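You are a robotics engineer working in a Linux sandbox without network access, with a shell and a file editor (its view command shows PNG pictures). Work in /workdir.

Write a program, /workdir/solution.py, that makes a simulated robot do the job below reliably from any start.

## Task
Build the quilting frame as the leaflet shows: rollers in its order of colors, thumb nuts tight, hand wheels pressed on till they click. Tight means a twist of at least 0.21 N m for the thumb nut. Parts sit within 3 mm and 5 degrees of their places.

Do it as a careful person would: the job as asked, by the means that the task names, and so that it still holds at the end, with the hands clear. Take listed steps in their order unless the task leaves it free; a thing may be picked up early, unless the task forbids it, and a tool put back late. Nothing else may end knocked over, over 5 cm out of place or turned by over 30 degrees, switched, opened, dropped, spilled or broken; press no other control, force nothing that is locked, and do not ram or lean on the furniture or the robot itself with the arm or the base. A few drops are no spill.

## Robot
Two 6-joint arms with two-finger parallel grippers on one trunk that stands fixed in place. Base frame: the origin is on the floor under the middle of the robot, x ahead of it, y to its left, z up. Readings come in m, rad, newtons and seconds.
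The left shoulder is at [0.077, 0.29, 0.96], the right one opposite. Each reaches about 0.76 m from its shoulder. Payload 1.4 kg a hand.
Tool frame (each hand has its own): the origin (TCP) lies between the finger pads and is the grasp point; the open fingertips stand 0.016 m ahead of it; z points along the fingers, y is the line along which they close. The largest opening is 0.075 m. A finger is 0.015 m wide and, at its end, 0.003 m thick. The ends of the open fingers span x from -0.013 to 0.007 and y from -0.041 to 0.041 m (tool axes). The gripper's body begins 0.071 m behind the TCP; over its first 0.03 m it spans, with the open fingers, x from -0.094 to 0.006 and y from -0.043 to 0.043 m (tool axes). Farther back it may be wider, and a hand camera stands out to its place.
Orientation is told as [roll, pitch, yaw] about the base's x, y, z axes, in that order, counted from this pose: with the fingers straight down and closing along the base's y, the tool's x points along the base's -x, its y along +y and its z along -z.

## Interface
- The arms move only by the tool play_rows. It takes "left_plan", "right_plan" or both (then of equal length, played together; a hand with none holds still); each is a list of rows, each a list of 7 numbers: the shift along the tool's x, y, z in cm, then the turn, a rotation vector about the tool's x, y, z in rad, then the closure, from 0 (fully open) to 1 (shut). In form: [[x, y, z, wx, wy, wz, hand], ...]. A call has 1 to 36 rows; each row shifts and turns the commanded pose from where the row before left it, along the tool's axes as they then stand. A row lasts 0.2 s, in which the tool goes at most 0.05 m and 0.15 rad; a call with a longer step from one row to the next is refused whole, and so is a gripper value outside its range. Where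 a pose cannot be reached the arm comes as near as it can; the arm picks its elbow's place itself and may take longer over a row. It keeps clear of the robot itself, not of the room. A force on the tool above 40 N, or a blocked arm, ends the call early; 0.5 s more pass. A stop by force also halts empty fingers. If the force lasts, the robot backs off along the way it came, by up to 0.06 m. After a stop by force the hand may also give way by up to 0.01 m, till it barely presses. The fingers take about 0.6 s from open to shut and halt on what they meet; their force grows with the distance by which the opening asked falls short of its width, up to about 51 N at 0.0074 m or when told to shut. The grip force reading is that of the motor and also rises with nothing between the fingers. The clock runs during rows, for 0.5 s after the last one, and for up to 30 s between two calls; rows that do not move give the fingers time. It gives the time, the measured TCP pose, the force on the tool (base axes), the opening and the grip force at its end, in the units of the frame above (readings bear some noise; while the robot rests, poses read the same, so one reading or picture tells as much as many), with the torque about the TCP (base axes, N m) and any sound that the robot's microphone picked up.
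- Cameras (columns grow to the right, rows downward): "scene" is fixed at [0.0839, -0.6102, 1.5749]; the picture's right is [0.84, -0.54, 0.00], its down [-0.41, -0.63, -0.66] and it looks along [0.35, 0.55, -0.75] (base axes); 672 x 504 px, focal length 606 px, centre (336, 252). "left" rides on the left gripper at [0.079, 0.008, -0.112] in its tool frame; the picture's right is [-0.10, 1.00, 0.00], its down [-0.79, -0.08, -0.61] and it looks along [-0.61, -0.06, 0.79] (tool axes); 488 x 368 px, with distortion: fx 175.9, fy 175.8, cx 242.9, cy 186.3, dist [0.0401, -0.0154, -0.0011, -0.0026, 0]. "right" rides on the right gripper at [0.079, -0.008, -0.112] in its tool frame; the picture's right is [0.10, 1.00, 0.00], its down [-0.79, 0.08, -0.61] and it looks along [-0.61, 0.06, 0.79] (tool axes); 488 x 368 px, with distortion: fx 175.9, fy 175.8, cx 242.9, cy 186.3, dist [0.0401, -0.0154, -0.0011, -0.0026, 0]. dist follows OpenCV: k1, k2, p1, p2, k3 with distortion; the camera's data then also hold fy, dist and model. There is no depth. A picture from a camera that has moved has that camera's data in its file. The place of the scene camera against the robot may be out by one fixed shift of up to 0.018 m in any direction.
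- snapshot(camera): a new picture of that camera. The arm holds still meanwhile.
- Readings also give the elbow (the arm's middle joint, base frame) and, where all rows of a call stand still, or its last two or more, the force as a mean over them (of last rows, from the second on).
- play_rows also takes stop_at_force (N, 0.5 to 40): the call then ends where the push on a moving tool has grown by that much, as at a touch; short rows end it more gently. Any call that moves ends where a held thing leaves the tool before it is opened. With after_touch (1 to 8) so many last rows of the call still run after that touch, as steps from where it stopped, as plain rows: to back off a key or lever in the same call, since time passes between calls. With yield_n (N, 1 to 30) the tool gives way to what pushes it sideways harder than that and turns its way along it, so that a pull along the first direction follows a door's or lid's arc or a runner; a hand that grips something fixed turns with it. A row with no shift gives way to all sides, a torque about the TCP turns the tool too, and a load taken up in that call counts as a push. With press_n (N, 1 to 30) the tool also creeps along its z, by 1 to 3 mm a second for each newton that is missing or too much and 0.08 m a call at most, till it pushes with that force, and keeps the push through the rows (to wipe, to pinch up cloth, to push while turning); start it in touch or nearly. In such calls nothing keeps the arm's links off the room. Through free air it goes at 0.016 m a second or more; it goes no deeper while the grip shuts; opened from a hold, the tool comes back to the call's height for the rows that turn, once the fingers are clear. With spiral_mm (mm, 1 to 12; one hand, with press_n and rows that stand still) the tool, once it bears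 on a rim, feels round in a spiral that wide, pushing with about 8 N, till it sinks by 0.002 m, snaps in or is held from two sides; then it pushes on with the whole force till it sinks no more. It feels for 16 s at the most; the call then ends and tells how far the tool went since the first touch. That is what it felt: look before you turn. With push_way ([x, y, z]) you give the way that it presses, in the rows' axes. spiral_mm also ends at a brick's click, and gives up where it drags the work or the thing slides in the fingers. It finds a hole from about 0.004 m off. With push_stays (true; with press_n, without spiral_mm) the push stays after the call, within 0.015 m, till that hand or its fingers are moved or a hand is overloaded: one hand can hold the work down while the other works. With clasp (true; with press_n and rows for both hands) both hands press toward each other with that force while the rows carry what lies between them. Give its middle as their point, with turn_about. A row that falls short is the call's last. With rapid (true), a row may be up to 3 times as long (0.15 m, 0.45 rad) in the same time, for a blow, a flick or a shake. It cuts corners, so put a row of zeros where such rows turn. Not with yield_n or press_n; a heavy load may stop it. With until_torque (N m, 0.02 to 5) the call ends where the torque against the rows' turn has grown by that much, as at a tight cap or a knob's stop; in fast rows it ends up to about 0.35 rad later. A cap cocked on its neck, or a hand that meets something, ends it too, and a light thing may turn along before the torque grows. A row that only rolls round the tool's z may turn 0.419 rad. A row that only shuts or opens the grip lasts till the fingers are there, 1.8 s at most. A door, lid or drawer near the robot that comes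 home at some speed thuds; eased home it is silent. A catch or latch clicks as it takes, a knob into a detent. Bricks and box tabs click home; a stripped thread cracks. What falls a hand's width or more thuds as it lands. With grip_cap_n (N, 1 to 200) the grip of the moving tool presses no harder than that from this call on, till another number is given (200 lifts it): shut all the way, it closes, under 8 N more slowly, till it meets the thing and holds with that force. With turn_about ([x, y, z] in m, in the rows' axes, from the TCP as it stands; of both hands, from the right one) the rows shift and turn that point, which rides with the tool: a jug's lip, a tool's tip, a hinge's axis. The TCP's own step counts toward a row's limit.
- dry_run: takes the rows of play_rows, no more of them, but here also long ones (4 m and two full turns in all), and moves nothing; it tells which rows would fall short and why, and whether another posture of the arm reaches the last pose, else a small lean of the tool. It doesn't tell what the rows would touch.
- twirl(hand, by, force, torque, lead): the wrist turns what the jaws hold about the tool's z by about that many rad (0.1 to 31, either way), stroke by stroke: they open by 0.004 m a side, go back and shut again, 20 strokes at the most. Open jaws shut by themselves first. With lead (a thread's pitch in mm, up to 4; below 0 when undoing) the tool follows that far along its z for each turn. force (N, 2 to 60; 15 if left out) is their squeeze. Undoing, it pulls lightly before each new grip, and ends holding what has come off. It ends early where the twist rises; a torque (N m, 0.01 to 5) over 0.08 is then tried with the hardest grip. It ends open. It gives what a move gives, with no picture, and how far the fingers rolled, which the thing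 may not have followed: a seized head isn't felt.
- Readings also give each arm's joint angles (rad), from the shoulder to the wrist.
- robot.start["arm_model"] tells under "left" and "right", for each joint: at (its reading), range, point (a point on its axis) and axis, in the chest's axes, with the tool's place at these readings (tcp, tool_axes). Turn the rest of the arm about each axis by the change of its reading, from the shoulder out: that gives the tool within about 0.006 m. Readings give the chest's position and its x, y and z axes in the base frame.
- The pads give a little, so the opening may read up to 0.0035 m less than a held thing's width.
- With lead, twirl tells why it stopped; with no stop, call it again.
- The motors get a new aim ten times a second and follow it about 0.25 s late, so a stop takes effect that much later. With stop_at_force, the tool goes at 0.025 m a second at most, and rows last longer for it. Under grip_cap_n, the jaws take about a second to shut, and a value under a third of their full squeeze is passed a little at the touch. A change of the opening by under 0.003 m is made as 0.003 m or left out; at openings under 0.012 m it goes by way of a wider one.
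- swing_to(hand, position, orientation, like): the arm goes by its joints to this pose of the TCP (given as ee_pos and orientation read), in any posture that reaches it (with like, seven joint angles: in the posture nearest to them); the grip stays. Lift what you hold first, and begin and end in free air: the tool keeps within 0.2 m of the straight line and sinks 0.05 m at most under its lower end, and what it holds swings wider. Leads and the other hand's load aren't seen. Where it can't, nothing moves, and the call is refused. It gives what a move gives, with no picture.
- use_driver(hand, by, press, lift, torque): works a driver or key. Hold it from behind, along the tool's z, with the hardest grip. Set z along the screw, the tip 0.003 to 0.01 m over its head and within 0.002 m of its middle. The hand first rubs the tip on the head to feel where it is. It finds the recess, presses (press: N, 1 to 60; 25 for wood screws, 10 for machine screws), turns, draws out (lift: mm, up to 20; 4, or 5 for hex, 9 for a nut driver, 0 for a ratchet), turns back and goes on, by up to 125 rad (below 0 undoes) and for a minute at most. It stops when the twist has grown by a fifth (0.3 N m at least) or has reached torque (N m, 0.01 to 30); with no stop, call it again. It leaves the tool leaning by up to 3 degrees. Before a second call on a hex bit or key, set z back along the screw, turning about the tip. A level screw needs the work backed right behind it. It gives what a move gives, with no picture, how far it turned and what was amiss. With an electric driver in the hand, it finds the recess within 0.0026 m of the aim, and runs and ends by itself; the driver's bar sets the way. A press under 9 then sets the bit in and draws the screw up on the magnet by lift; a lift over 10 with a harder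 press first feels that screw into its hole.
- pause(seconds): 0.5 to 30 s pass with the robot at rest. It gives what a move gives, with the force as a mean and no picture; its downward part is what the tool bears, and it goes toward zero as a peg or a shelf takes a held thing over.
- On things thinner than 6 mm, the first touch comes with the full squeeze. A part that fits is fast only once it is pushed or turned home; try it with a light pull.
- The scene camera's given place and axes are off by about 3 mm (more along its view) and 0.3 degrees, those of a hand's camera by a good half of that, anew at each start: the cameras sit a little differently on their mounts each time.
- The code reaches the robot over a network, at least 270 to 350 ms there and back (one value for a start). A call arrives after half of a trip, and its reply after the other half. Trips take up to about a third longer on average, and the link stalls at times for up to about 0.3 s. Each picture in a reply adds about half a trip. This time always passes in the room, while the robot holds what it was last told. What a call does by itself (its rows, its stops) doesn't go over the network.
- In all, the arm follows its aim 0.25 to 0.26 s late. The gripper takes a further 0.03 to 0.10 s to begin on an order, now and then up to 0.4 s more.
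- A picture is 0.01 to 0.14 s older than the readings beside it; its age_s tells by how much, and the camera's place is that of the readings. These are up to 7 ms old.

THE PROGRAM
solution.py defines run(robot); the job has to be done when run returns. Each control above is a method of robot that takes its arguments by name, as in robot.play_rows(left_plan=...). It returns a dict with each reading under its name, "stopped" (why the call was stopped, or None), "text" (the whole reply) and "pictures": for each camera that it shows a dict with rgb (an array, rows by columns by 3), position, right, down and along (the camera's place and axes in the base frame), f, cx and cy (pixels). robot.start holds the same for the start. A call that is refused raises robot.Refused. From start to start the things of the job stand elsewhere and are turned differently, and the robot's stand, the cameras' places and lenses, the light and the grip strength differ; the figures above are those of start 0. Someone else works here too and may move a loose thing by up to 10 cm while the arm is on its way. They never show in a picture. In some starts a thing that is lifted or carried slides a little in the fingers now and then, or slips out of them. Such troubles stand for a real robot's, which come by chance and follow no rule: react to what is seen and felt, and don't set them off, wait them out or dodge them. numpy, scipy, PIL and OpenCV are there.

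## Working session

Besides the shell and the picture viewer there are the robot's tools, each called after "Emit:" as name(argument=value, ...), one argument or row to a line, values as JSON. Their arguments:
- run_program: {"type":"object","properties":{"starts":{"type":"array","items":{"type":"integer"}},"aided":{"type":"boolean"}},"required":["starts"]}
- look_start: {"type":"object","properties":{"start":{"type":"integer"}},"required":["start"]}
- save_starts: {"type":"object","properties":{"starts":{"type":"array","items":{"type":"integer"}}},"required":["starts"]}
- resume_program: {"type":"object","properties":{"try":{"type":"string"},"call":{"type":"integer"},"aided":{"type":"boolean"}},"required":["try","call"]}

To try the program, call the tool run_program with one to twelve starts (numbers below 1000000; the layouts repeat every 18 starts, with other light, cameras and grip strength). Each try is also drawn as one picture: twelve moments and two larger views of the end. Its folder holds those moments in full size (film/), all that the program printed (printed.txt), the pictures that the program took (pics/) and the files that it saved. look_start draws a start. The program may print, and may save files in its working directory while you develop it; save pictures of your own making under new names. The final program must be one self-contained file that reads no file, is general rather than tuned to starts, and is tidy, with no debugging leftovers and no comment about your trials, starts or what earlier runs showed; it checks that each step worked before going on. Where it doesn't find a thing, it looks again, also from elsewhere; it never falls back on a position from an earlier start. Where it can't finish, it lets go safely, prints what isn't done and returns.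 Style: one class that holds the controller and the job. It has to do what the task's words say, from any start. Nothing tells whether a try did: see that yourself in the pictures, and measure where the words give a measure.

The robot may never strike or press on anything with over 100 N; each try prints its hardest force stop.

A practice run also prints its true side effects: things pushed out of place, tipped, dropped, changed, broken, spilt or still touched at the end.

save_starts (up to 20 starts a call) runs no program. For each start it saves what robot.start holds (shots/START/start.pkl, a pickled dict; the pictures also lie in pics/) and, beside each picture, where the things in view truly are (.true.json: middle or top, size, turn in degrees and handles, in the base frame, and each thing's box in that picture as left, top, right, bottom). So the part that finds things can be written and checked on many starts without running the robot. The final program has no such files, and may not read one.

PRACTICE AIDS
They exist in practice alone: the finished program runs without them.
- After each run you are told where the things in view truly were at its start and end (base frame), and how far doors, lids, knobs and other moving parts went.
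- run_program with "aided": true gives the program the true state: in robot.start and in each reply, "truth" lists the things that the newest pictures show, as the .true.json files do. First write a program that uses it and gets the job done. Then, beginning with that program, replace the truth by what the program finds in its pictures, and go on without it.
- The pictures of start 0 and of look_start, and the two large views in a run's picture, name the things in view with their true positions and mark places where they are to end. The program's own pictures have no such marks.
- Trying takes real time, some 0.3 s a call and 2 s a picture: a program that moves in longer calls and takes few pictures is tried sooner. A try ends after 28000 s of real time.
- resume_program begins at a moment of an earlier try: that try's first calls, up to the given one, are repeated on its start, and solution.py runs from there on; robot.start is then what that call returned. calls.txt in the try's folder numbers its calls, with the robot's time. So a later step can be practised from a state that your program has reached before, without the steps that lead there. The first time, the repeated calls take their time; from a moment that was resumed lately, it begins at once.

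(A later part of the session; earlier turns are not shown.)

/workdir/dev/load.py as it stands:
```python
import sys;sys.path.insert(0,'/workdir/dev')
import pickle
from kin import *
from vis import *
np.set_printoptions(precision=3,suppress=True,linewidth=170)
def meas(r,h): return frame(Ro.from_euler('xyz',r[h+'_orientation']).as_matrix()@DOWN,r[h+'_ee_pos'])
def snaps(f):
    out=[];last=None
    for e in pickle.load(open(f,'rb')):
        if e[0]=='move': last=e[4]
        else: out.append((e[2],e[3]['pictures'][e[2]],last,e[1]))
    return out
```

```bash
cd /workdir && cat dev/kin.py dev/ctl0.py dev/e3.py
```

```text
import numpy as np
from scipy.spatial.transform import Rotation as Ro
DOWN=np.diag([-1.,1.,-1.])
def Rx(a): c,s=np.cos(a),np.sin(a); return np.array([[1,0,0],[0,c,-s],[0,s,c]])
def Ry(a): c,s=np.cos(a),np.sin(a); return np.array([[c,0,s],[0,1,0],[-s,0,c]])
def Rz(a): c,s=np.cos(a),np.sin(a); return np.array([[c,-s,0],[s,c,0],[0,0,1]])
SG={'left':np.array([-1,1,1,1,1,1.]),'right':np.array([1,1,1,1,-1,-1.])}
Q0=np.array([0,0,np.pi/2,np.pi/2,np.pi/2,0])
LO=np.array([-2.58309,-1.53589,0.03491,-1.53589,0.03491,-2.05949]);HI=np.array([3.01942,2.05949,3.05433,1.53589,3.10669,2.05949])
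BASE={'left':np.array([.06,.3,.96]),'right':np.array([.06,-.3,.96])}
def fk(h,q,all=False):
    a=(np.asarray(q)-Q0)*SG[h]
    R=Rz(a[0]);p=BASE[h]+R@[.02,0,0];P=[p]
    R=R@Ry(a[1]);p=p+R@[0,0,.264];P.append(p)
    R=R@Ry(a[2]);p=p+R@[.245,0,.06];P.append(p)
    R=R@Ry(a[3]);p=p+R@[0,0,-.074];P.append(p)
    R=R@Rx(a[4])@Rz(a[5]);p=p+R@[-.044,0,-.1663]
    T=np.eye(4);T[:3,:3]=R@DOWN;T[:3,3]=p
    return (T,P) if all else T
def ik(h,T):
    R=T[:3,:3]@DOWN;W=T[:3,3]-R@[-.044,0,-.1663]-BASE[h]
    a0=np.arctan2(W[1],W[0]);M=Rz(-a0)@R
    a4=np.arcsin(np.clip(-M[1,2],-1,1));ph=np.arctan2(M[0,2],M[2,2]);a5=np.arctan2(M[1,0],M[1,1])
    J=Rz(-a0)@W-Ry(ph)@[0,0,-.074]-[.02,0,0]
    L1,L2=.264,np.hypot(.245,.06);d=np.hypot(J[0],J[2])
    if d>=L1+L2: return None
    g=np.arctan2(J[0],J[2]);al=np.arccos(np.clip((L1*L1+d*d-L2*L2)/(2*L1*d),-1,1));be=np.arccos(np.clip((d*d-L1*L1-L2*L2)/(2*L1*L2),-1,1))
    a1=g-al;a2=be-np.arctan2(.245,.06);a3=ph-a1-a2
    return np.array([a0,a1,a2,a3,a4,a5])*SG[h]+Q0
def margin(h,T):
    q=ik(h,T)
    if q is None: return -9
    return min((q-LO).min(),(HI-q).min(),q[2]-0.2402-0.25)
def pose(p,yaw,tilt,roll=0):
    T=np.eye(4);T[:3,:3]=Rz(yaw)@Ry(-tilt)@Rx(roll)@DOWN;T[:3,3]=p;return T
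if __name__=='__main__':
    import pickle
    st=pickle.load(open('shots/0/start.pkl','rb'))
    for h in SG:
        q=np.array(st[h+'_joint angles'])[[0,1,3,4,5,6]];T=fk(h,q);print(T[:3,3],st[h+'_ee_pos'],ik(h,T)-q)
    def show(name,h,p):
        print(name,h,p,'D=%.3f'%np.linalg.norm((np.array(p)-BASE[h])[:2]))
        yaws=range(-180,180,10)
        print('     '+''.join('%-9d'%y for y in range(-180,180,30)))
        for t in range(-60,70,10):
            print('%4d '%t+''.join(' # ' if margin(h,pose(p,np.radians(y),np.radians(t)))>0.03 else ' . ' for y in yaws))
    show('far right stud','right',[.645,-.105,.85])
    show('far nut','right',[.74,-.42,.75])
    show('wheel press','right',[.55,-.14,.80])
import pickle,time
np.set_printoptions(precision=4,suppress=True,linewidth=170)
def meas(r,h):
    T=np.eye(4);T[:3,:3]=Ro.from_euler('xyz',r[h+'_orientation']).as_matrix()@DOWN;T[:3,3]=r[h+'_ee_pos'];return T
def qof(r,h): return np.array(r[h+'_joint angles'])[[0,1,3,4,5,6]]
class C:
    def __init__(s,robot):
        s.r=robot;s.last=robot.start;s.cmd={h:meas(robot.start,h) for h in SG};s.g={h:0. for h in SG};s.log=[];s.n=0
    def rows(s,A,B,g,step=.03,rot=.1,n=None):
        rv=Ro.from_matrix(A[:3,:3].T@B[:3,:3]).as_rotvec();d=B[:3,3]-A[:3,3]
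        n=n or max(1,int(np.ceil(max(np.linalg.norm(d)/step,np.linalg.norm(rv)/rot))))
        out=[];R=A[:3,:3]
        for i in range(n):
            out.append([*(R.T@d/n*100),*(rv/n),g]);R=R@Ro.from_rotvec(rv/n).as_matrix()
        return [[float(x) for x in r] for r in out]
    def move(s,h,T,g=None,step=.03,rot=.1,n=None,still=0,tag='',**kw):
        if g is not None: s.g[h]=g
        rows=s.rows(s.cmd[h],T,s.g[h],step,rot,n)+[[0,0,0,0,0,0,s.g[h]]]*still
        t0=time.time()
        for i in range(0,len(rows),36):
            r=s.r.play_rows(**{h+'_plan':rows[i:i+36]},**kw)
            if r['stopped']: break
        s.cmd[h]=T.copy();s.last=r;M=meas(r,h);qc=ik(h,T)
        print(tag,h,'t',r['t'],'wall %.1f'%(time.time()-t0),'stop',r['stopped'],'err mm',(M[:3,3]-T[:3,3])*1000,'dq mrad',None if qc is None else (qof(r,h)-qc)*1000,'F',r[h+'_ft_force'],'op',r[h+'_opening'],list(r.get('pictures',{})))
        s.log.append(('move',tag,h,T.copy(),{k:v for k,v in r.items() if k!='pictures'}))
        return r
    def snap(s,cam,tag=''):
        t0=time.time();r=s.r.snapshot(camera=cam);s.last=r
        s.log.append(('snap',tag,cam,r));print('snap',cam,tag,'wall %.1f'%(time.time()-t0));return r
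    def save(s): pickle.dump(s.log,open('log.pkl','wb'))
def run(robot):
    c=C(robot);D=np.radians
    def look(h,p,y,t,r=0,g=None):
        T=pose(p,D(y),D(t),D(r))
        if margin(h,T)<0: print('unreach',p,y,t);return
        c.move(h,T,still=4,g=g);c.snap(h)
    try:
        c.move('right',pose([.33,-.35,1.0],0,0));c.move('left',pose([.33,.30,1.0],0,0));c.snap('scene')
        for a in [([.45,-.1,.93],0,10),([.40,-.1,.83],0,20),([.48,-.05,.88],30,25),([.50,-.2,.88],80,0),([.52,-.30,.84],80,25),([.52,-.36,.81],80,35),([.45,-.25,.83],0,25),([.40,-.25,.80],20,30),([.5,-.40,.80],0,15),([.46,-.42,.78],0,20),([.42,-.42,.78],10,35),([.45,-.3,.9],-50,0),([.47,-.05,.92],-50,10),([.40,.05,.92],40,10),([.40,-.0,.90],0,10,20),([.40,-.15,.90],20,10,-20),([.42,.12,.90],50,30),([.33,-.35,1.0],0,0)]: look('right',*a)
        for a in [([.45,.1,.93],0,10),([.40,.1,.83],0,20),([.48,.05,.88],-30,25),([.50,.2,.88],-80,0),([.52,.26,.84],-80,25),([.48,.22,.83],0,15),([.44,.22,.81],0,35),([.5,.40,.82],0,15),([.48,.38,.80],30,20),([.44,.36,.79],30,40),([.45,.3,.9],50,0),([.47,.05,.92],50,10),([.40,-.05,.92],-40,10),([.40,.0,.90],0,10,-20),([.40,.15,.90],-20,10,20),([.42,-.12,.90],-50,30),([.40,.2,1.0],0,0)]: look('left',*a)
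        c.move('right',pose([.40,-.06,.96],0,0),g=.6);look('left',[.40,.08,.93],-75,30,g=0)
        c.move('right',pose([.42,-.06,.96],D(60),0),g=.6,still=3);c.snap('left')
        c.move('right',pose([.40,-.06,.96],D(-40),0),g=1,still=3);c.snap('left');c.snap('scene')
    finally: c.save()
```

```bash
cd /workdir && cat dev/vis.py dev/models.py
```

```text
import numpy as np, cv2
from types import SimpleNamespace as Bag
from scipy.spatial import ConvexHull
from scipy.spatial.transform import Rotation as Ro
TABLE=0.74
PAINT={'table':(105,120,138),'pine':(186,150,95),'beech':(180,120,70),'walnut':(92,56,38),'tape':(215,175,20),'hole':(28,16,10),
 'steel':None,'zinc':(135,132,126),'black':(44,44,44),'red':(140,36,36),'orange':(225,90,12),'white':(190,180,165),'blue':(34,68,124),'dowel':(172,130,85),'rack':(140,105,62),'any':None,'arm':(50,50,52)}
MAT={k:i for i,k in enumerate(PAINT)}
def tone(rgb):
    l=np.log(np.asarray(rgb,np.float32)+6);r,g,b=l[...,0],l[...,1],l[...,2]
    return np.stack([.25*(r+g+b)/3*1.6,(r-g)*1.2,(r+g)/2-b],-1)
TONES=np.array([tone(c) if c else [np.nan]*3 for c in PAINT.values()])
def frame(R=np.eye(3),p=(0,0,0)):
    T=np.eye(4);T[:3,:3]=R;T[:3,3]=p;return T
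def inv(T): return frame(T[:3,:3].T,-T[:3,:3].T@T[:3,3])
def apply(T,P): return np.asarray(P)@T[:3,:3].T+T[:3,3]
def unit(v): return v/np.maximum(np.linalg.norm(v,axis=-1,keepdims=True),1e-12)
def nudge(T,d,about=None):
    c=T[:3,3] if about is None else about;R=Ro.from_rotvec(d[3:]).as_matrix()
    return frame(R@T[:3,:3],c+R@(T[:3,3]-c)+d[:3])
def gap(A,B): return np.r_[A[:3,3]-B[:3,3],Ro.from_matrix(A[:3,:3]@B[:3,:3].T).as_rotvec()]
def hull(P,mat):
    P=np.asarray(P,float);E=ConvexHull(P).equations;E=E[np.unique(np.round(E,5),axis=0,return_index=True)[1]]
    c=(P.min(0)+P.max(0))/2
    return Bag(planes=E,centre=c,radius=np.linalg.norm(P-c,axis=1).max(),mat=MAT[mat],points=np.zeros((0,3)),tangents=np.zeros((0,3)),span=np.zeros(0),lathe=None)
def box(x,y,z,mat,step=.004):
    L=np.array([x,y,z],float);s=hull([(a,b,c) for a in x for b in y for c in z],mat);P=[];Tn=[];S=[]
    for k in range(3):
        ln=L[k,1]-L[k,0]
        if ln<.001: continue
        n=max(1,int(round(ln/step)));t=L[k,0]+(np.arange(n)+.5)/n*ln
        for a in L[(k+1)%3]:
            for b in (L[(k+2)%3]):
                p=np.zeros((n,3));p[:,k]=t;p[:,(k+1)%3]=a;p[:,(k+2)%3]=b;P.append(p);Tn.append(np.tile(np.eye(3)[k],(n,1)));S.append(np.full(n,ln/n))
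    s.points,s.tangents,s.span=np.vstack(P),np.vstack(Tn),np.concatenate(S);return s
def lathe(profile,mat,at=(0,0,0),axis=2,rims=(0,-1),step=.003):
    T=frame(np.roll(np.eye(3),2-axis,axis=1),at);pr=np.array(profile,float);a=np.arange(24)*np.pi/12
    s=hull(np.vstack([apply(T,np.c_[r*1.004*np.cos(a),r*1.004*np.sin(a),z+0*a]) for z,r in pr]),mat);P=[s.points];Tn=[s.tangents];S=[s.span]
    for i in rims:
        z,r=pr[i];n=int(np.clip(2*np.pi*r/.002,16,40));b=(np.arange(n)+.5)*2*np.pi/n
        P.append(apply(T,np.c_[r*np.cos(b),r*np.sin(b),z+0*b]));Tn.append(np.c_[-np.sin(b),np.cos(b),0*b]@T[:3,:3].T);S.append(np.full(n,2*np.pi*r/n))
    s.points,s.tangents,s.span=np.vstack(P),np.vstack(Tn),np.concatenate(S);rows=[]
    for (z0,r0),(z1,r1) in zip(pr,pr[1:]):
        ln=np.hypot(z1-z0,r1-r0);n=max(1,int(round(ln/step)));t=(np.arange(n)+.5)/n
        if z1-z0>1e-4: rows.append(np.c_[z0+t*(z1-z0),r0+t*(r1-r0),np.full(n,(r1-r0)/(z1-z0)),np.full(n,ln/n)])
    s.lathe=(T,np.vstack(rows)) if rows else None;return s
def outline(s,eye):
    if s.lathe is None: return s.points,s.tangents,s.span
    T,rows=s.lathe;z,r,k,ln=np.tile(rows,(2,1)).T;e=apply(inv(T),eye)
    c=(r-k*(z-e[2]))/max(np.hypot(e[0],e[1]),1e-9);ok=np.abs(c)<1
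    a=np.arctan2(e[1],e[0])+np.repeat([1,-1],len(rows))*np.arccos(np.clip(c,-1,1))
    P=np.c_[r*np.cos(a),r*np.sin(a),z];Tn=unit(np.cross(np.c_[np.cos(a),np.sin(a),-k],P-e))
    return np.vstack([s.points,apply(T,P[ok])]),np.vstack([s.tangents,Tn[ok]@T[:3,:3].T]),np.r_[s.span,ln[ok]]
def view(pic):
    R=Ro.from_matrix(np.c_[pic['right'],pic['down'],pic['along']]).as_matrix();rgb=np.asarray(pic['rgb'],np.float32)
    d=np.asarray(pic.get('dist',np.zeros(5)),float)
    return Bag(T=frame(R,pic['position']),f=np.array([pic['f'],pic.get('fy',pic['f'])]),c=np.array([pic['cx'],pic['cy']])-.5,dist=d,rgb=rgb,tone=tone(cv2.GaussianBlur(rgb,(0,0),.7)))
def bend(v,m):
    x,y=m[...,0],m[...,1];k1,k2,p1,p2,k3=v.dist;r=x*x+y*y;g=1+r*(k1+r*(k2+r*k3))
    return np.stack([x*g+2*p1*x*y+p2*(r+2*x*x),y*g+p1*(r+2*y*y)+2*p2*x*y],-1)
def project(v,P):
    Q=apply(inv(v.T),P);m=Q[...,:2]/np.maximum(Q[...,2:],1e-6)
    out=(np.sum(m*m,-1)>3.4)[...,None]
    return np.where(out,-1e3,bend(v,np.where(out,0,m))*v.f+v.c)
def rays(v,uv):
    w=(np.asarray(uv,float)-v.c)/v.f;m=w.copy()
    for _ in range(6): m=m+w-bend(v,m)
    return unit(np.concatenate([m,np.ones(m.shape[:-1]+(1,))],-1))@v.T[:3,:3].T
def cast(eye,D,parts):
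    n=len(D);depth=np.full(n,9.);who=np.full(n,-1);mat=np.full(n,MAT['any']);N=np.zeros((n,3))
    for i,part in enumerate(parts):
        R=part.T[:3,:3];e=(eye-part.T[:3,3])@R;Dl=D@R
        for s in part.solids:
            c=s.centre-e;b=Dl@c;k=np.flatnonzero((c@c-b*b<s.radius**2)&(b+s.radius>0)&(b-s.radius<depth))
            if not len(k): continue
            dn=Dl[k]@s.planes[:,:3].T;t=-(s.planes[:,:3]@e+s.planes[:,3])/np.where(np.abs(dn)<1e-9,1e-9,dn)
            tin=np.where(dn<=-1e-9,t,-9);j=tin.argmax(1);a=tin[np.arange(len(k)),j];hit=(a<np.where(dn>-1e-9,t,9).min(1))&(a>0)&(a<depth[k])
            k=k[hit];depth[k]=a[hit];who[k]=i;mat[k]=s.mat;N[k]=s.planes[j[hit],:3]@R.T
    return depth,who,mat,N
def edges(v,parts,used,clear=2.2):
    eye=v.T[:3,3];P=[];Tn=[];S=[];W=[];ID=[]
    for i in used:
        T=parts[i].T
        for j,s in enumerate(parts[i].solids):
            p,t,ln=outline(s,apply(inv(T),eye));P.append(apply(T,p));Tn.append(t@T[:3,:3].T);S.append(ln);W.append(np.full(len(p),i));ID.append(np.c_[np.full(len(p),j),np.arange(len(p))])
    P,Tn,S,W,ID=np.vstack(P),np.vstack(Tn),np.concatenate(S),np.concatenate(W),np.vstack(ID)
    uv=project(v,P);d=(project(v,P+Tn*1e-4)-uv)/1e-4;size=np.array(v.rgb.shape[1::-1])
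    k=np.all((uv>4)&(uv<size-5),1)&(np.linalg.norm(d,axis=1)*S>.3)
    P,W,ID,uv,d,S=P[k],W[k],ID[k],uv[k],d[k],S[k];px=np.linalg.norm(d,axis=1)*S;n=unit(d)[:,::-1]*[1,-1]
    offs=np.array([-clear,-.5,.5,clear]);z,who,mat,N=cast(eye,rays(v,uv+offs[:,None,None]*n).reshape(-1,3),parts)
    z,who,mat,N=z.reshape(4,-1),who.reshape(4,-1),mat.reshape(4,-1),N.reshape(4,-1,3);r=np.linalg.norm(P-eye,axis=1);tol=.001+r*3/v.f[0]
    own=((who[1:3]==W)&(np.abs(z[1:3]-r)<tol)).any(0)&(z[1:3].min(0)>r-tol)
    def same(a,b): return (mat[a]==mat[b])&(np.sum(N[a]*N[b],1)>.5)|(who[a]<0)&(who[b]<0)
    shade=.4*(np.clip(N[...,2],0,1)-1)*.55
    want=TONES[mat[2]]-TONES[mat[1]];want[:,0]+=shade[2]-shade[1]
    k=own&~same(1,2)&~(mat==MAT['arm']).any(0)
    lone=(same(0,1)|(mat[0]==mat[1])&(mat[1]==MAT['steel']))&(same(2,3)|(mat[2]==mat[3])&(mat[2]==MAT['steel']))
    weight=np.minimum(px/3,1)*np.where(lone,1,.25)*np.where(mat[1]==mat[2],.4,1)
    return Bag(P=P[k],uv=uv[k],n=n[k],who=W[k],want=want[k],weight=weight[k],id=ID[k],mats=mat[1:3,k])
def profiles(img,e,t):
    g=(e.uv[:,None]+t[None,:,None]*e.n[:,None]).astype(np.float32);s=(e.n[:,::-1]*[1,-1]).astype(np.float32)[:,None]
    return sum(cv2.remap(img,g+k*s,None,cv2.INTER_CUBIC,borderMode=cv2.BORDER_REPLICATE) for k in (-1,0,1))/3
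def likeness(v,e,t):
    g=profiles(v.tone,e,t+1)-profiles(v.tone,e,t-1);m=np.linalg.norm(g,axis=2);size=np.linalg.norm(np.nan_to_num(e.want),axis=1)
    known=size>.08;along=np.einsum('ijk,ik->ij',g,unit(np.nan_to_num(e.want)))
    s=np.where(known[:,None],np.maximum(along,0)*(np.maximum(along,0)/(m+1e-6))**2,m*.7)
    ref=np.clip(.3*size,.07,.25)[:,None];return s*s/(s*s+ref*ref)
def lever(v,e,about):
    G=np.stack([np.sum((project(v,e.P+d*1e-5)-e.uv)*e.n,1)/1e-5 for d in np.eye(3)],1)
    return np.c_[G,np.cross(e.P-about,G)]
def search(score,t,J,weight,x0,rng,rounds=7,count=700):
    dim=J.shape[1];mean=x0.copy();L=np.eye(dim);rows=np.arange(len(J))[None];dt=t[1]-t[0];best=x0
    for _ in range(rounds):
        spread=np.sqrt(np.average(np.sum((J@L)**2,1),weights=weight));blur=max(.3,spread*.3)/dt
        S=cv2.GaussianBlur(score.astype(np.float32),(2*int(3*blur)+1,1),blur)
        X=mean+rng.standard_normal((count,dim))@L.T;X[0]=best
        val=S[rows,np.clip(np.rint((X@J.T-t[0])/dt).astype(int),0,len(t)-1)]@weight
        val=val-.002*max(val.max(),1)*np.sum((X-x0)**2,1)
        o=np.argsort(-val)[:count//14];best=X[o[0]];mean=X[o].mean(0);L=np.linalg.cholesky(np.cov(X[o].T).reshape(dim,dim)*1.2+.03*L@L.T)
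    return mean
def locate(v,e,reach):
    t=np.arange(-reach-.5,reach+.51,.25);g=np.linalg.norm(profiles(v.rgb,e,t+.75)-profiles(v.rgb,e,t-.75),axis=2);like=likeness(v,e,t)
    peak=np.zeros(g.shape,bool);peak[:,1:-1]=(g[:,1:-1]>=g[:,:-2])&(g[:,1:-1]>g[:,2:])
    val=peak*like*np.exp(-.5*(t/reach)**2*2)*np.sqrt(g);j=np.clip(val.argmax(1),1,len(t)-2);i=np.arange(len(j))
    a,b,c=g[i,j-1],g[i,j],g[i,j+1];r=t[j]+.25*np.clip(.5*(a-c)/np.minimum(a-2*b+c,-1e-6),-1,1)
    return r,np.where(val[i,j]>0,like[i,j]*b*b/(b*b+150),0)
def draw(v,e,scale=3,r=None,flip=True):
    im=cv2.resize(v.rgb[...,::-1].astype(np.uint8),None,fx=scale,fy=scale,interpolation=cv2.INTER_CUBIC)
    for i,p in enumerate((e.uv+.5)*scale-.5):
        col=(0,255,0) if r is None or abs(r[i])<.5 else (0,255,255) if abs(r[i])<1 else (0,0,255)
        cv2.circle(im,tuple(np.rint(p*8).astype(int)),8,col,-1,cv2.LINE_AA,3)
    return im[::-1,::-1].copy() if flip and v.rgb.shape[0]==368 else im
from load import *
G=dict(by=.125,t=.012,bx0=-.1125,bx1=.1125,sx0=-.089,sx1=.097,sy=.097,top=.105,tx0=-.100,tx1=-.082,ty=.08,sr=.003,
 ch=.055,hx=.093,hr=.004,nw=.007,np=.052,nd=.014,rh=.014,cw=.01,cl=.108)
def base(g=G):
    S=[box((g['bx0'],g['bx1']),(-g['by'],g['by']),(0,g['t']),'pine'),box((g['tx0'],g['tx1']),(-g['ty'],g['ty']),(g['t'],g['t']+.0002),'tape')]
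    r=g['sr'];k=g['top']
    for x in (g['sx0'],g['sx1']):
        for y in (-g['sy'],g['sy']): S.append(lathe([(g['t'],r),(k-.003,r),(k-.0015,r*.866),(k-.0004,r*.5),(k-.00003,r*.13)],'steel',(x,y,0),rims=()))
    return S
def holes(g,z): return [lathe([(z-.0001,g['hr']),(z+.00003,g['hr'])],'hole',(x,0,0),rims=(1,)) for x in (-g['hx'],g['hx'])]
def cheek(g=G):
    w=(-g['cw'],g['cw']);h=g['ch'];c=[-g['cl'],-g['np']-g['nw'],-g['np']+g['nw'],-g['nw'],g['nw'],g['np']-g['nw'],g['np']+g['nw'],g['cl']]
    return [box((-g['cl'],g['cl']),w,(0,h-g['nd']),'beech')]+[box(c[i:i+2],w,(h-g['nd'],h),'beech') for i in (0,2,4,6)]+holes(g,h)
def rail(g=G): return [box((-g['cl'],g['cl']),(-g['cw'],g['cw']),(0,g['rh']),'walnut')]+holes(g,g['rh'])
def table(): return Bag(T=frame(p=(0,0,TABLE)),solids=[box((.358,.885),(-.467,.85),(-.03,0),'table',step=1)])
def gripper(op):
    S=[hull([(x,y,z) for x in (-.094,.008) for y in (-.046,.046) for z in (-.072,-.11)],'arm'),hull([(x,y,z) for x in (-.08,.008) for y in (-.035,.035) for z in (-.1,-.2)],'arm')]
    for s in (-1,1):
        P=[(.007,0,.016),(-.006,0,.016),(.007,.003,.016),(-.006,.003,.016),(-.018,0,0),(.007,.026,-.055),(.008,.026,-.075),(.008,0,-.075),(-.075,0,-.062),(-.075,.026,-.075),(-.075,0,-.075)]
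        S.append(hull([(x,s*(y+op/2-.0005),z) for x,y,z in P],'arm'))
        S.append(hull([(x,s*y,z) for x in (-.03,.007) for y in (op/2-.042,op/2+.026) for z in (-.064,-.075)],'arm'))
    return S
def part(solids,x,y,yaw,z=TABLE): return Bag(T=frame(Rz(np.radians(yaw)),(x,y,z)),solids=solids)
MOUNT=pickle.load(open('/workdir/dev/mount.pkl','rb'))
```

```bash
cd /workdir && cat dev/load.py dev/f2.py dev/ba.py dev/f3.py dev/mont.py; ls start0/pics shots/0 shots/0/pics; cat shots/0/pics/000_scene.true.json | head -c 3000
```

```text
import sys;sys.path.insert(0,'/workdir/dev')
import pickle
from kin import *
from vis import *
np.set_printoptions(precision=3,suppress=True,linewidth=170)
def meas(r,h): return frame(Ro.from_euler('xyz',r[h+'_orientation']).as_matrix()@DOWN,r[h+'_ee_pos'])
def snaps(f):
    out=[];last=None
    for e in pickle.load(open(f,'rb')):
        if e[0]=='move': last=e[4]
        else: out.append((e[2],e[3]['pictures'][e[2]],last,e[1]))
    return out
from models import *
import time
rng=np.random.default_rng(0)
def fitcam(v,parts,used,hand,sig,mount,about):
    T0=v.T.copy()
    for it,sc in enumerate([1,.3,0,0,0]):
        hand.T=v.T@inv(mount);e=edges(v,parts,used);J=-lever(v,e,about)
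        if sc:
            L=sig*sc;reach=min(45,3*np.sqrt(np.mean(np.sum((J*L)**2,1))));t=np.arange(-reach,reach+.1,.5)
            d=search(likeness(v,e,t),t,J*L,e.weight,np.zeros(6),rng)*L
        else:
            r,q=locate(v,e,2.5 if it==2 else 1.5);d=np.zeros(6)
            for k in range(6):
                w=e.weight*q/(1+((r-J@d)/.4)**2)**2;d=np.linalg.solve((J.T*w)@J/.3**2+np.diag(1/sig**2),(J.T*w)@r/.3**2)
        v.T=nudge(v.T,d,about)
    return e,r-J@d,q
if __name__=='__main__':
  S=snaps('runs/003_start2/log.pkl');ims=[];out=[]
  for i,(c,p,r,_) in enumerate(S):
    if c=='scene': continue
    v=view(p);hand=Bag(T=None,solids=gripper(r[c+'_opening']))
    parts=[part(base(),.559,-.009,-2),part(cheek(),.54,-.191,5),part(cheek(),.56,-.246,0),part(rail(),.597,-.315,0),part(rail(),.543,-.366,2),table(),hand]
    T0=v.T@inv(MOUNT[c]);t0=time.time()
    e,res,q=fitcam(v,parts,[0,1,2,3,4],hand,np.array([.006]*3+[.045]*3),MOUNT[c],T0[:3,3])
    print(i,c,len(res),'%.2f'%(time.time()-t0),np.mean((np.abs(res)<1)*(q>.2)),gap(v.T@inv(MOUNT[c]),T0)*[1e3,1e3,1e3,57.3,57.3,57.3],(ik(c,v.T@inv(MOUNT[c]))-ik(c,T0))*57.3 if ik(c,v.T@inv(MOUNT[c])) is not None else '')
    ims.append(draw(v,e,2,res))
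  cv2.imwrite('v/a.png',np.vstack([np.hstack([ims[0],ims[2]]),np.hstack([ims[4],ims[9]])]))
from models import *
from f2 import fitcam
def bundle(views,parts,used,G,keys,reaches,fixed=(0,),verbose=True,full=()):
    """parts with .make(G); views with .hand,.mount"""
    nv=len(views);npar=len(parts);N=6*nv+6*npar+len(keys)
    for reach in reaches:
        H=np.zeros((N,N));b=np.zeros(N);rows=[]
        for p in parts:
            if hasattr(p,'make'): p.solids=p.make(G)
        alt=[]
        for k in keys:
            g=dict(G);g[k]+=1e-6;alt.append({i:parts[i].make(g) for i in used})
        for a,v in enumerate(views):
            ps=parts+([Bag(T=v.T@inv(v.mount),solids=v.hand)] if v.hand else [])
            e=edges(v,ps,used)
            if len(e.P)==0: v.e=e;v.r=np.zeros(0);continue
            r,q=locate(v,e,reach);J=np.zeros((len(r),N));L=lever(v,e,v.T[:3,3]);J[:,6*a:6*a+6]=-L
            for i in used:
                m=e.who==i;T=parts[i].T
                if not m.any(): continue
                J[m,6*nv+6*i:6*nv+6*i+6]=np.c_[L[m,:3],np.cross(e.P[m]-T[:3,3],L[m,:3])];eye=apply(inv(T),v.T[:3,3])
                for j,s in enumerate(parts[i].solids):
                    mm=np.flatnonzero(m&(e.id[:,0]==j))
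                    if not len(mm): continue
                    p0=outline(s,eye)[0]
                    for k in range(len(keys)):
                        s1=alt[k][i][j]
                        if np.array_equal(s1.centre,s.centre) and s1.radius==s.radius and np.array_equal(s1.planes,s.planes): continue
                        p1=outline(s1,eye)[0]
                        if len(p1)==len(p0): J[mm,6*nv+6*npar+k]=np.sum(((p1-p0)[e.id[mm,1]]@T[:3,:3].T)*L[mm,:3],1)/1e-6
            rows.append((J,r,q*e.weight));v.e=e;v.r=r
        J=np.vstack([x[0] for x in rows]);r=np.concatenate([x[1] for x in rows]);w0=np.concatenate([x[2] for x in rows])
        sig=np.r_[np.tile([.005]*3+[.03]*3,nv),np.concatenate([[1e-8]*6 if i in fixed else [.003]*3+[.02]*3 if i in full else [.003,.003,1e-8,1e-8,1e-8,.02] for i in range(npar)]),[.002]*len(keys)];d=np.zeros(N)
        for k in range(5):
            w=w0/(1+((r-J@d)/(reach*.3))**2)**2;H=(J.T*w)@J/.3**2+np.diag(1/sig**2);d=np.linalg.solve(H,(J.T*w)@r/.3**2)
        for a,v in enumerate(views): v.T=nudge(v.T,d[6*a:6*a+6])
        for i,p in enumerate(parts): p.T=nudge(p.T,d[6*nv+6*i:6*nv+6*i+6])
        for k,key in enumerate(keys): G[key]+=d[6*nv+6*npar+k]
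        sd=np.sqrt(np.diag(np.linalg.inv(H)))[6*nv+6*npar:]
        if verbose: print(reach,'inl %.3f'%np.average(np.abs(r)<.5,weights=w0),'med %.3f'%np.median(np.abs(r[w0>.3])),' '.join('%s %.2f'%(k,G[k]*1e3) for k in keys))
    print('sd',dict(zip(keys,(sd*1e3).round(2).tolist())))
from ba import *
S=snaps('runs/003_start2/log.pkl');views=[]
def P(make,*a): p=part(make(G),*a);p.make=make;return p
parts=[P(base,.559,-.009,-2),P(cheek,.54,-.191,5),P(cheek,.56,-.246,0),P(rail,.597,-.315,0),P(rail,.543,-.366,2),table()]
for i,(c,p,r,_) in enumerate(S):
    if c=='scene' or i in (12,14,13): continue
    v=view(p);v.hand=gripper(r[c+'_opening']);v.mount=MOUNT[c];hand=Bag(T=None,solids=v.hand);v.T0=v.T.copy();v.cam=c
    fitcam(v,parts+[hand],[0,1,2,3,4],hand,np.array([.006]*3+[.045]*3),MOUNT[c],(v.T@inv(MOUNT[c]))[:3,3]);views.append(v)
bundle(views,parts,[0,1,2,3,4],G,[k for k in G if k not in ('cl',)],[6,6,5,5,4,4,3,3,2,2,1.5,1.5,1.5])
for p in parts[:5]: print(p.T[:3,3],np.degrees(np.arctan2(p.T[1,0],p.T[0,0])))
for v in views:
    A=v.T@inv(v.mount);B=v.T0@inv(v.mount);print(v.cam,gap(A,B)*[1e3,1e3,1e3,57.3,57.3,57.3],(ik(v.cam,A)-ik(v.cam,B))*57.3,ik(v.cam,B)*57.3)
ims=[draw(v,v.e,2,v.r) for v in views]
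cv2.imwrite('v/a.png',np.vstack([np.hstack([ims[1],ims[3]]),np.hstack([ims[4],ims[9]])]))
import sys,cv2,numpy as np,glob,os
def mont(files,out='v/a.png',cols=3,scale=1.0,flip=True):
    ims=[]
    for f in files:
        im=cv2.imread(f) if isinstance(f,str) else f
        if flip and im.shape[0]==368: im=im[::-1,::-1].copy()
        im=cv2.resize(im,(int(488*scale),int(368*scale)),interpolation=cv2.INTER_CUBIC)
        if isinstance(f,str): cv2.putText(im,os.path.basename(f)[:-4],(5,18),0,.55,(0,255,255),1)
        ims.append(im)
    while len(ims)%cols: ims.append(ims[0]*0)
    cv2.imwrite(out,np.vstack([np.hstack(ims[i:i+cols]) for i in range(0,len(ims),cols)]))
if __name__=='__main__':
    d=sys.argv[1];cols=int(sys.argv[2]);sc=float(sys.argv[3])
    fs=[f for p in sys.argv[4:] for f in sorted(glob.glob(f'{d}/pics/{p}*.png'))]
    mont(fs,cols=cols,scale=sc)
shots/0:
pics
start.pkl

shots/0/pics:
000_left.json
000_left.png
000_left.true.json
000_right.json
000_right.png
000_right.true.json
000_scene.json
000_scene.png
000_scene.true.json

start0/pics:
000_left.json
000_left.png
000_right.json
000_right.png
000_scene.json
000_scene.png
{"time_s": 0.0, "things": [{"name": "frame base", "centre": [0.548, -0.017, 0.792], "size": [0.25, 0.225, 0.105], "yaw": -86.0, "tilt": 0, "foot_top_z": [0.74, 0.845], "box": [288, 154, 467, 318]}, {"name": "side cheek", "centre": [0.537, -0.19, 0.767], "size": [0.02, 0.216, 0.055], "yaw": -87.0, "tilt": 0, "foot_top_z": [0.74, 0.795], "box": [375, 261, 484, 348]}, {"name": "cap rail", "centre": [0.533, -0.309, 0.747], "size": [0.02, 0.216, 0.014], "yaw": -87.0, "tilt": 0, "foot_top_z": [0.74, 0.754], "box": [418, 324, 526, 406]}, {"name": "side cheek", "centre": [0.545, -0.259, 0.767], "size": [0.02, 0.216, 0.055], "yaw": -86.0, "tilt":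 0, "foot_top_z": [0.74, 0.795], "box": [404, 285, 516, 379]}, {"name": "cap rail", "centre": [0.507, -0.365, 0.747], "size": [0.02, 0.216, 0.014], "yaw": -95.0, "tilt": 0, "foot_top_z": [0.74, 0.754], "box": [421, 363, 546, 437]}, {"name": "orange roller", "centre": [0.551, 0.154, 0.76], "size": [0.025, 0.025, 0.238], "yaw": -89.0, "tilt": 90, "foot_top_z": [0.745, 0.775], "box": [275, 161, 378, 210]}, {"name": "white roller", "centre": [0.551, 0.258, 0.76], "size": [0.025, 0.025, 0.238], "yaw": -89.0, "tilt": 90, "foot_top_z": [0.745, 0.775], "box": [292, 135, 350, 166]}, {"name": "blue roller", "centre": [0.551, 0.206, 0.76], "size": [0.025, 0.025, 0.238], "yaw": -89.0, "tilt": 90, "foot_top_z": [0.745, 0.775], "box": [296, 148, 363, 184]}, {"name": "washer", "centre": [0.492, 0.433, 0.756], "size": [0.022, 0.022, 0.002], "yaw": -6.0, "tilt": 0, "foot_top_z": [0.755, 0.757]}, {"name": "washer", "centre": [0.546, 0.427, 0.756], "size": [0.022, 0.022, 0.002], "yaw": -6.0, "tilt": 0, "foot_top_z": [0.755, 0.757]}, {"name": "washer", "centre": [0.6, 0.421, 0.756], "size": [0.022, 0.022, 0.002], "yaw": -6.0, "tilt": 0, "foot_top_z": [0.755, 0.757]}, {"name": "washer", "centre": [0.653, 0.415, 0.756], "size": [0.022, 0.022, 0.002], "yaw": -6.0, "tilt": 0, "foot_top_z": [0.755, 0.757], "box": [300, 102, 310, 108]}, {"name": "hand wheel", "centre": [0.418, 0.333, 0.749], "size": [0.032, 0.032, 0.018], "yaw": 0.0, "tilt": 0, "foot_top_z": [0.74, 0.758]}, {"name": "hand wheel", "centre": [0.572, 0.337, 0.749], "size": [0.032, 0.032, 0.018], "yaw": 7.0, "tilt": 0, "foot_top_z": [0.74, 0.758], "box": [284, 130, 299, 144]}, {"name": "hand wheel", "centre": [0.691, 0.352, 0.749], "size": [0.032, 0.032, 0.018], "yaw": 23.0, "tilt": 0, "foot_top_z": [0.74, 0.758], "box": [326, 109, 340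, 122]}, {"name": "thumb nut", "centre": [0.481, -0.429, 0.748], "size": [0.028, 0.028, 0.017], "yaw": -30.0, "tilt": 0, "foot_top_z": [0.74, 0.757], "box": [492, 430, 513, 451]}]}
```

View /workdir/start0/pics/000_scene.png

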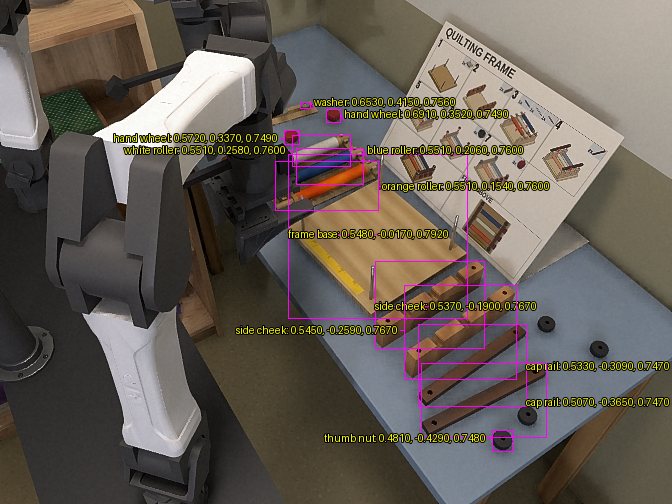

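```bash
cd /workdir && ls runs/005_start16/pics | grep png | tr '\n' ' '; python3 dev/mont.py runs/005_start16 4 0.8 00 01 && cp v/a.png v/b.png && python3 dev/mont.py runs/005_start16 4 0.8 02 03 04
```

```text
000_left.png 000_right.png 000_scene.png 003_scene.png 005_right.png 008_right.png 010_right.png 013_right.png 015_right.png 018_right.png 021_right.png 023_right.png 026_right.png 028_right.png 031_right.png 033_right.png 036_right.png 039_right.png 041_right.png 044_right.png 046_right.png 049_right.png 051_left.png 054_left.png 056_left.png 059_left.png 061_left.png 064_left.png 066_left.png 069_left.png 071_left.png 074_left.png 076_left.png 079_left.png 081_left.png 084_left.png 086_left.png 089_left.png 091_left.png 095_left.png 097_left.png 100_left.png 101_scene.png 
```

View /workdir/v/b.png

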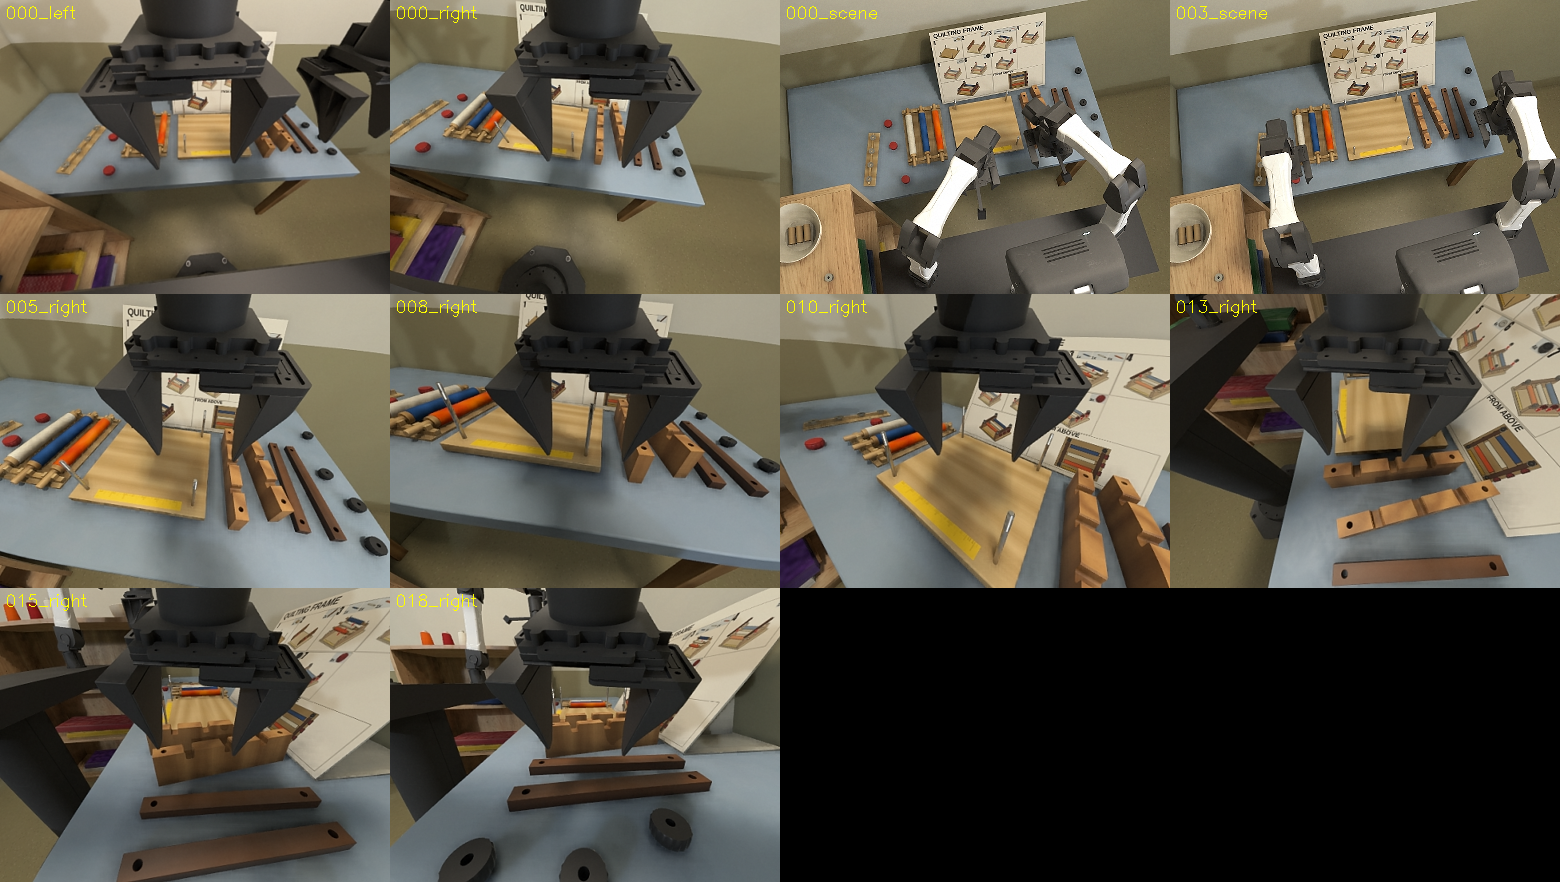

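View /workdir/v/a.png

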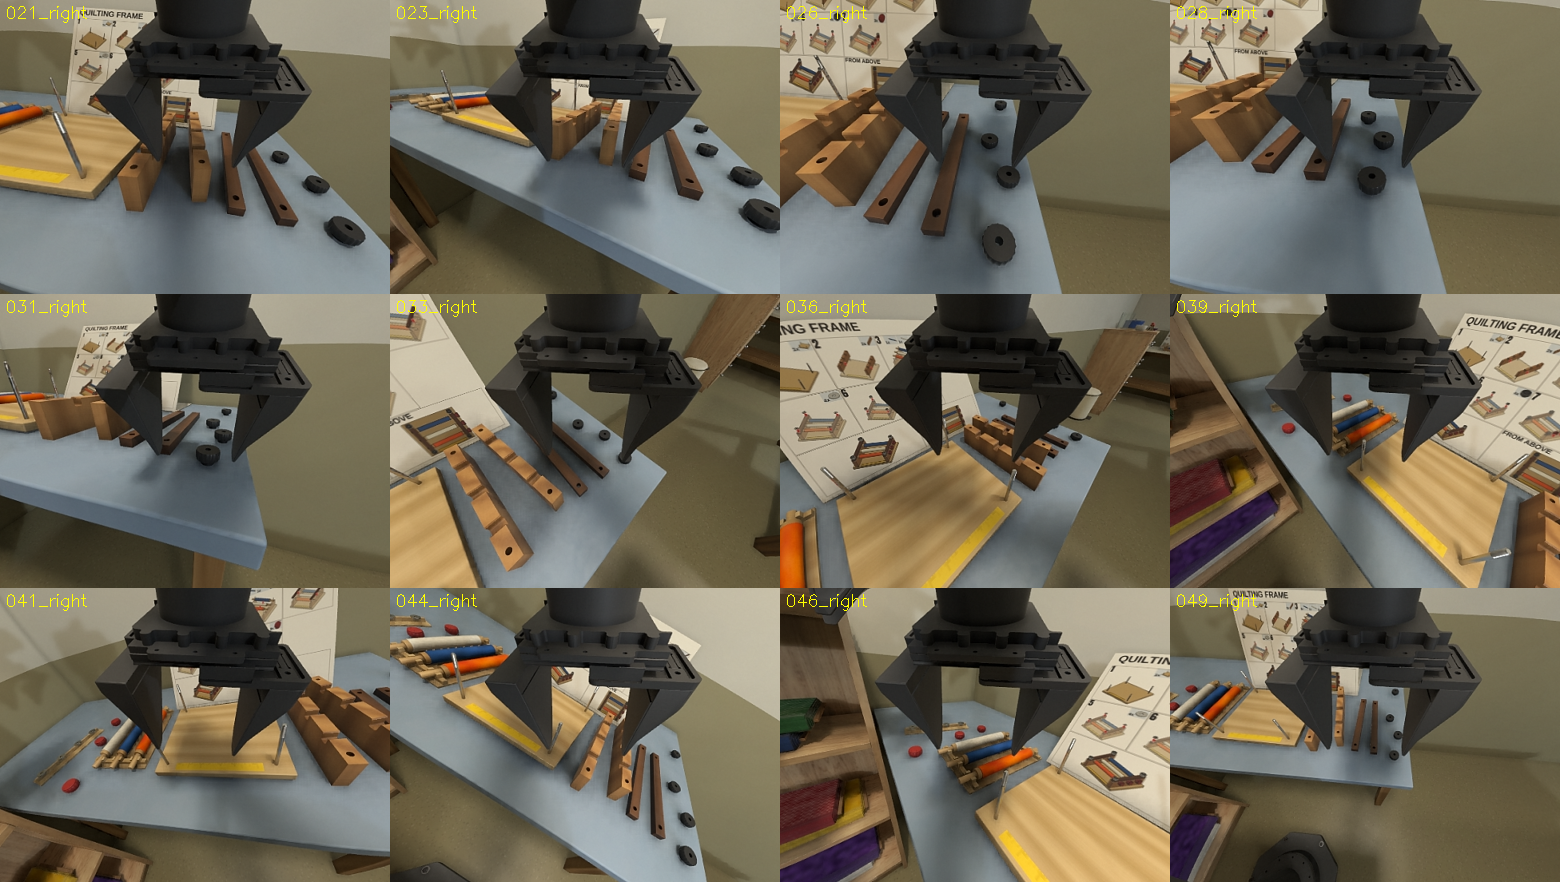

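```bash
cd /workdir && python3 dev/mont.py runs/005_start16 3 1.2 059 061 064 066 069 071 074 076 091
```

```text
(no output)
```

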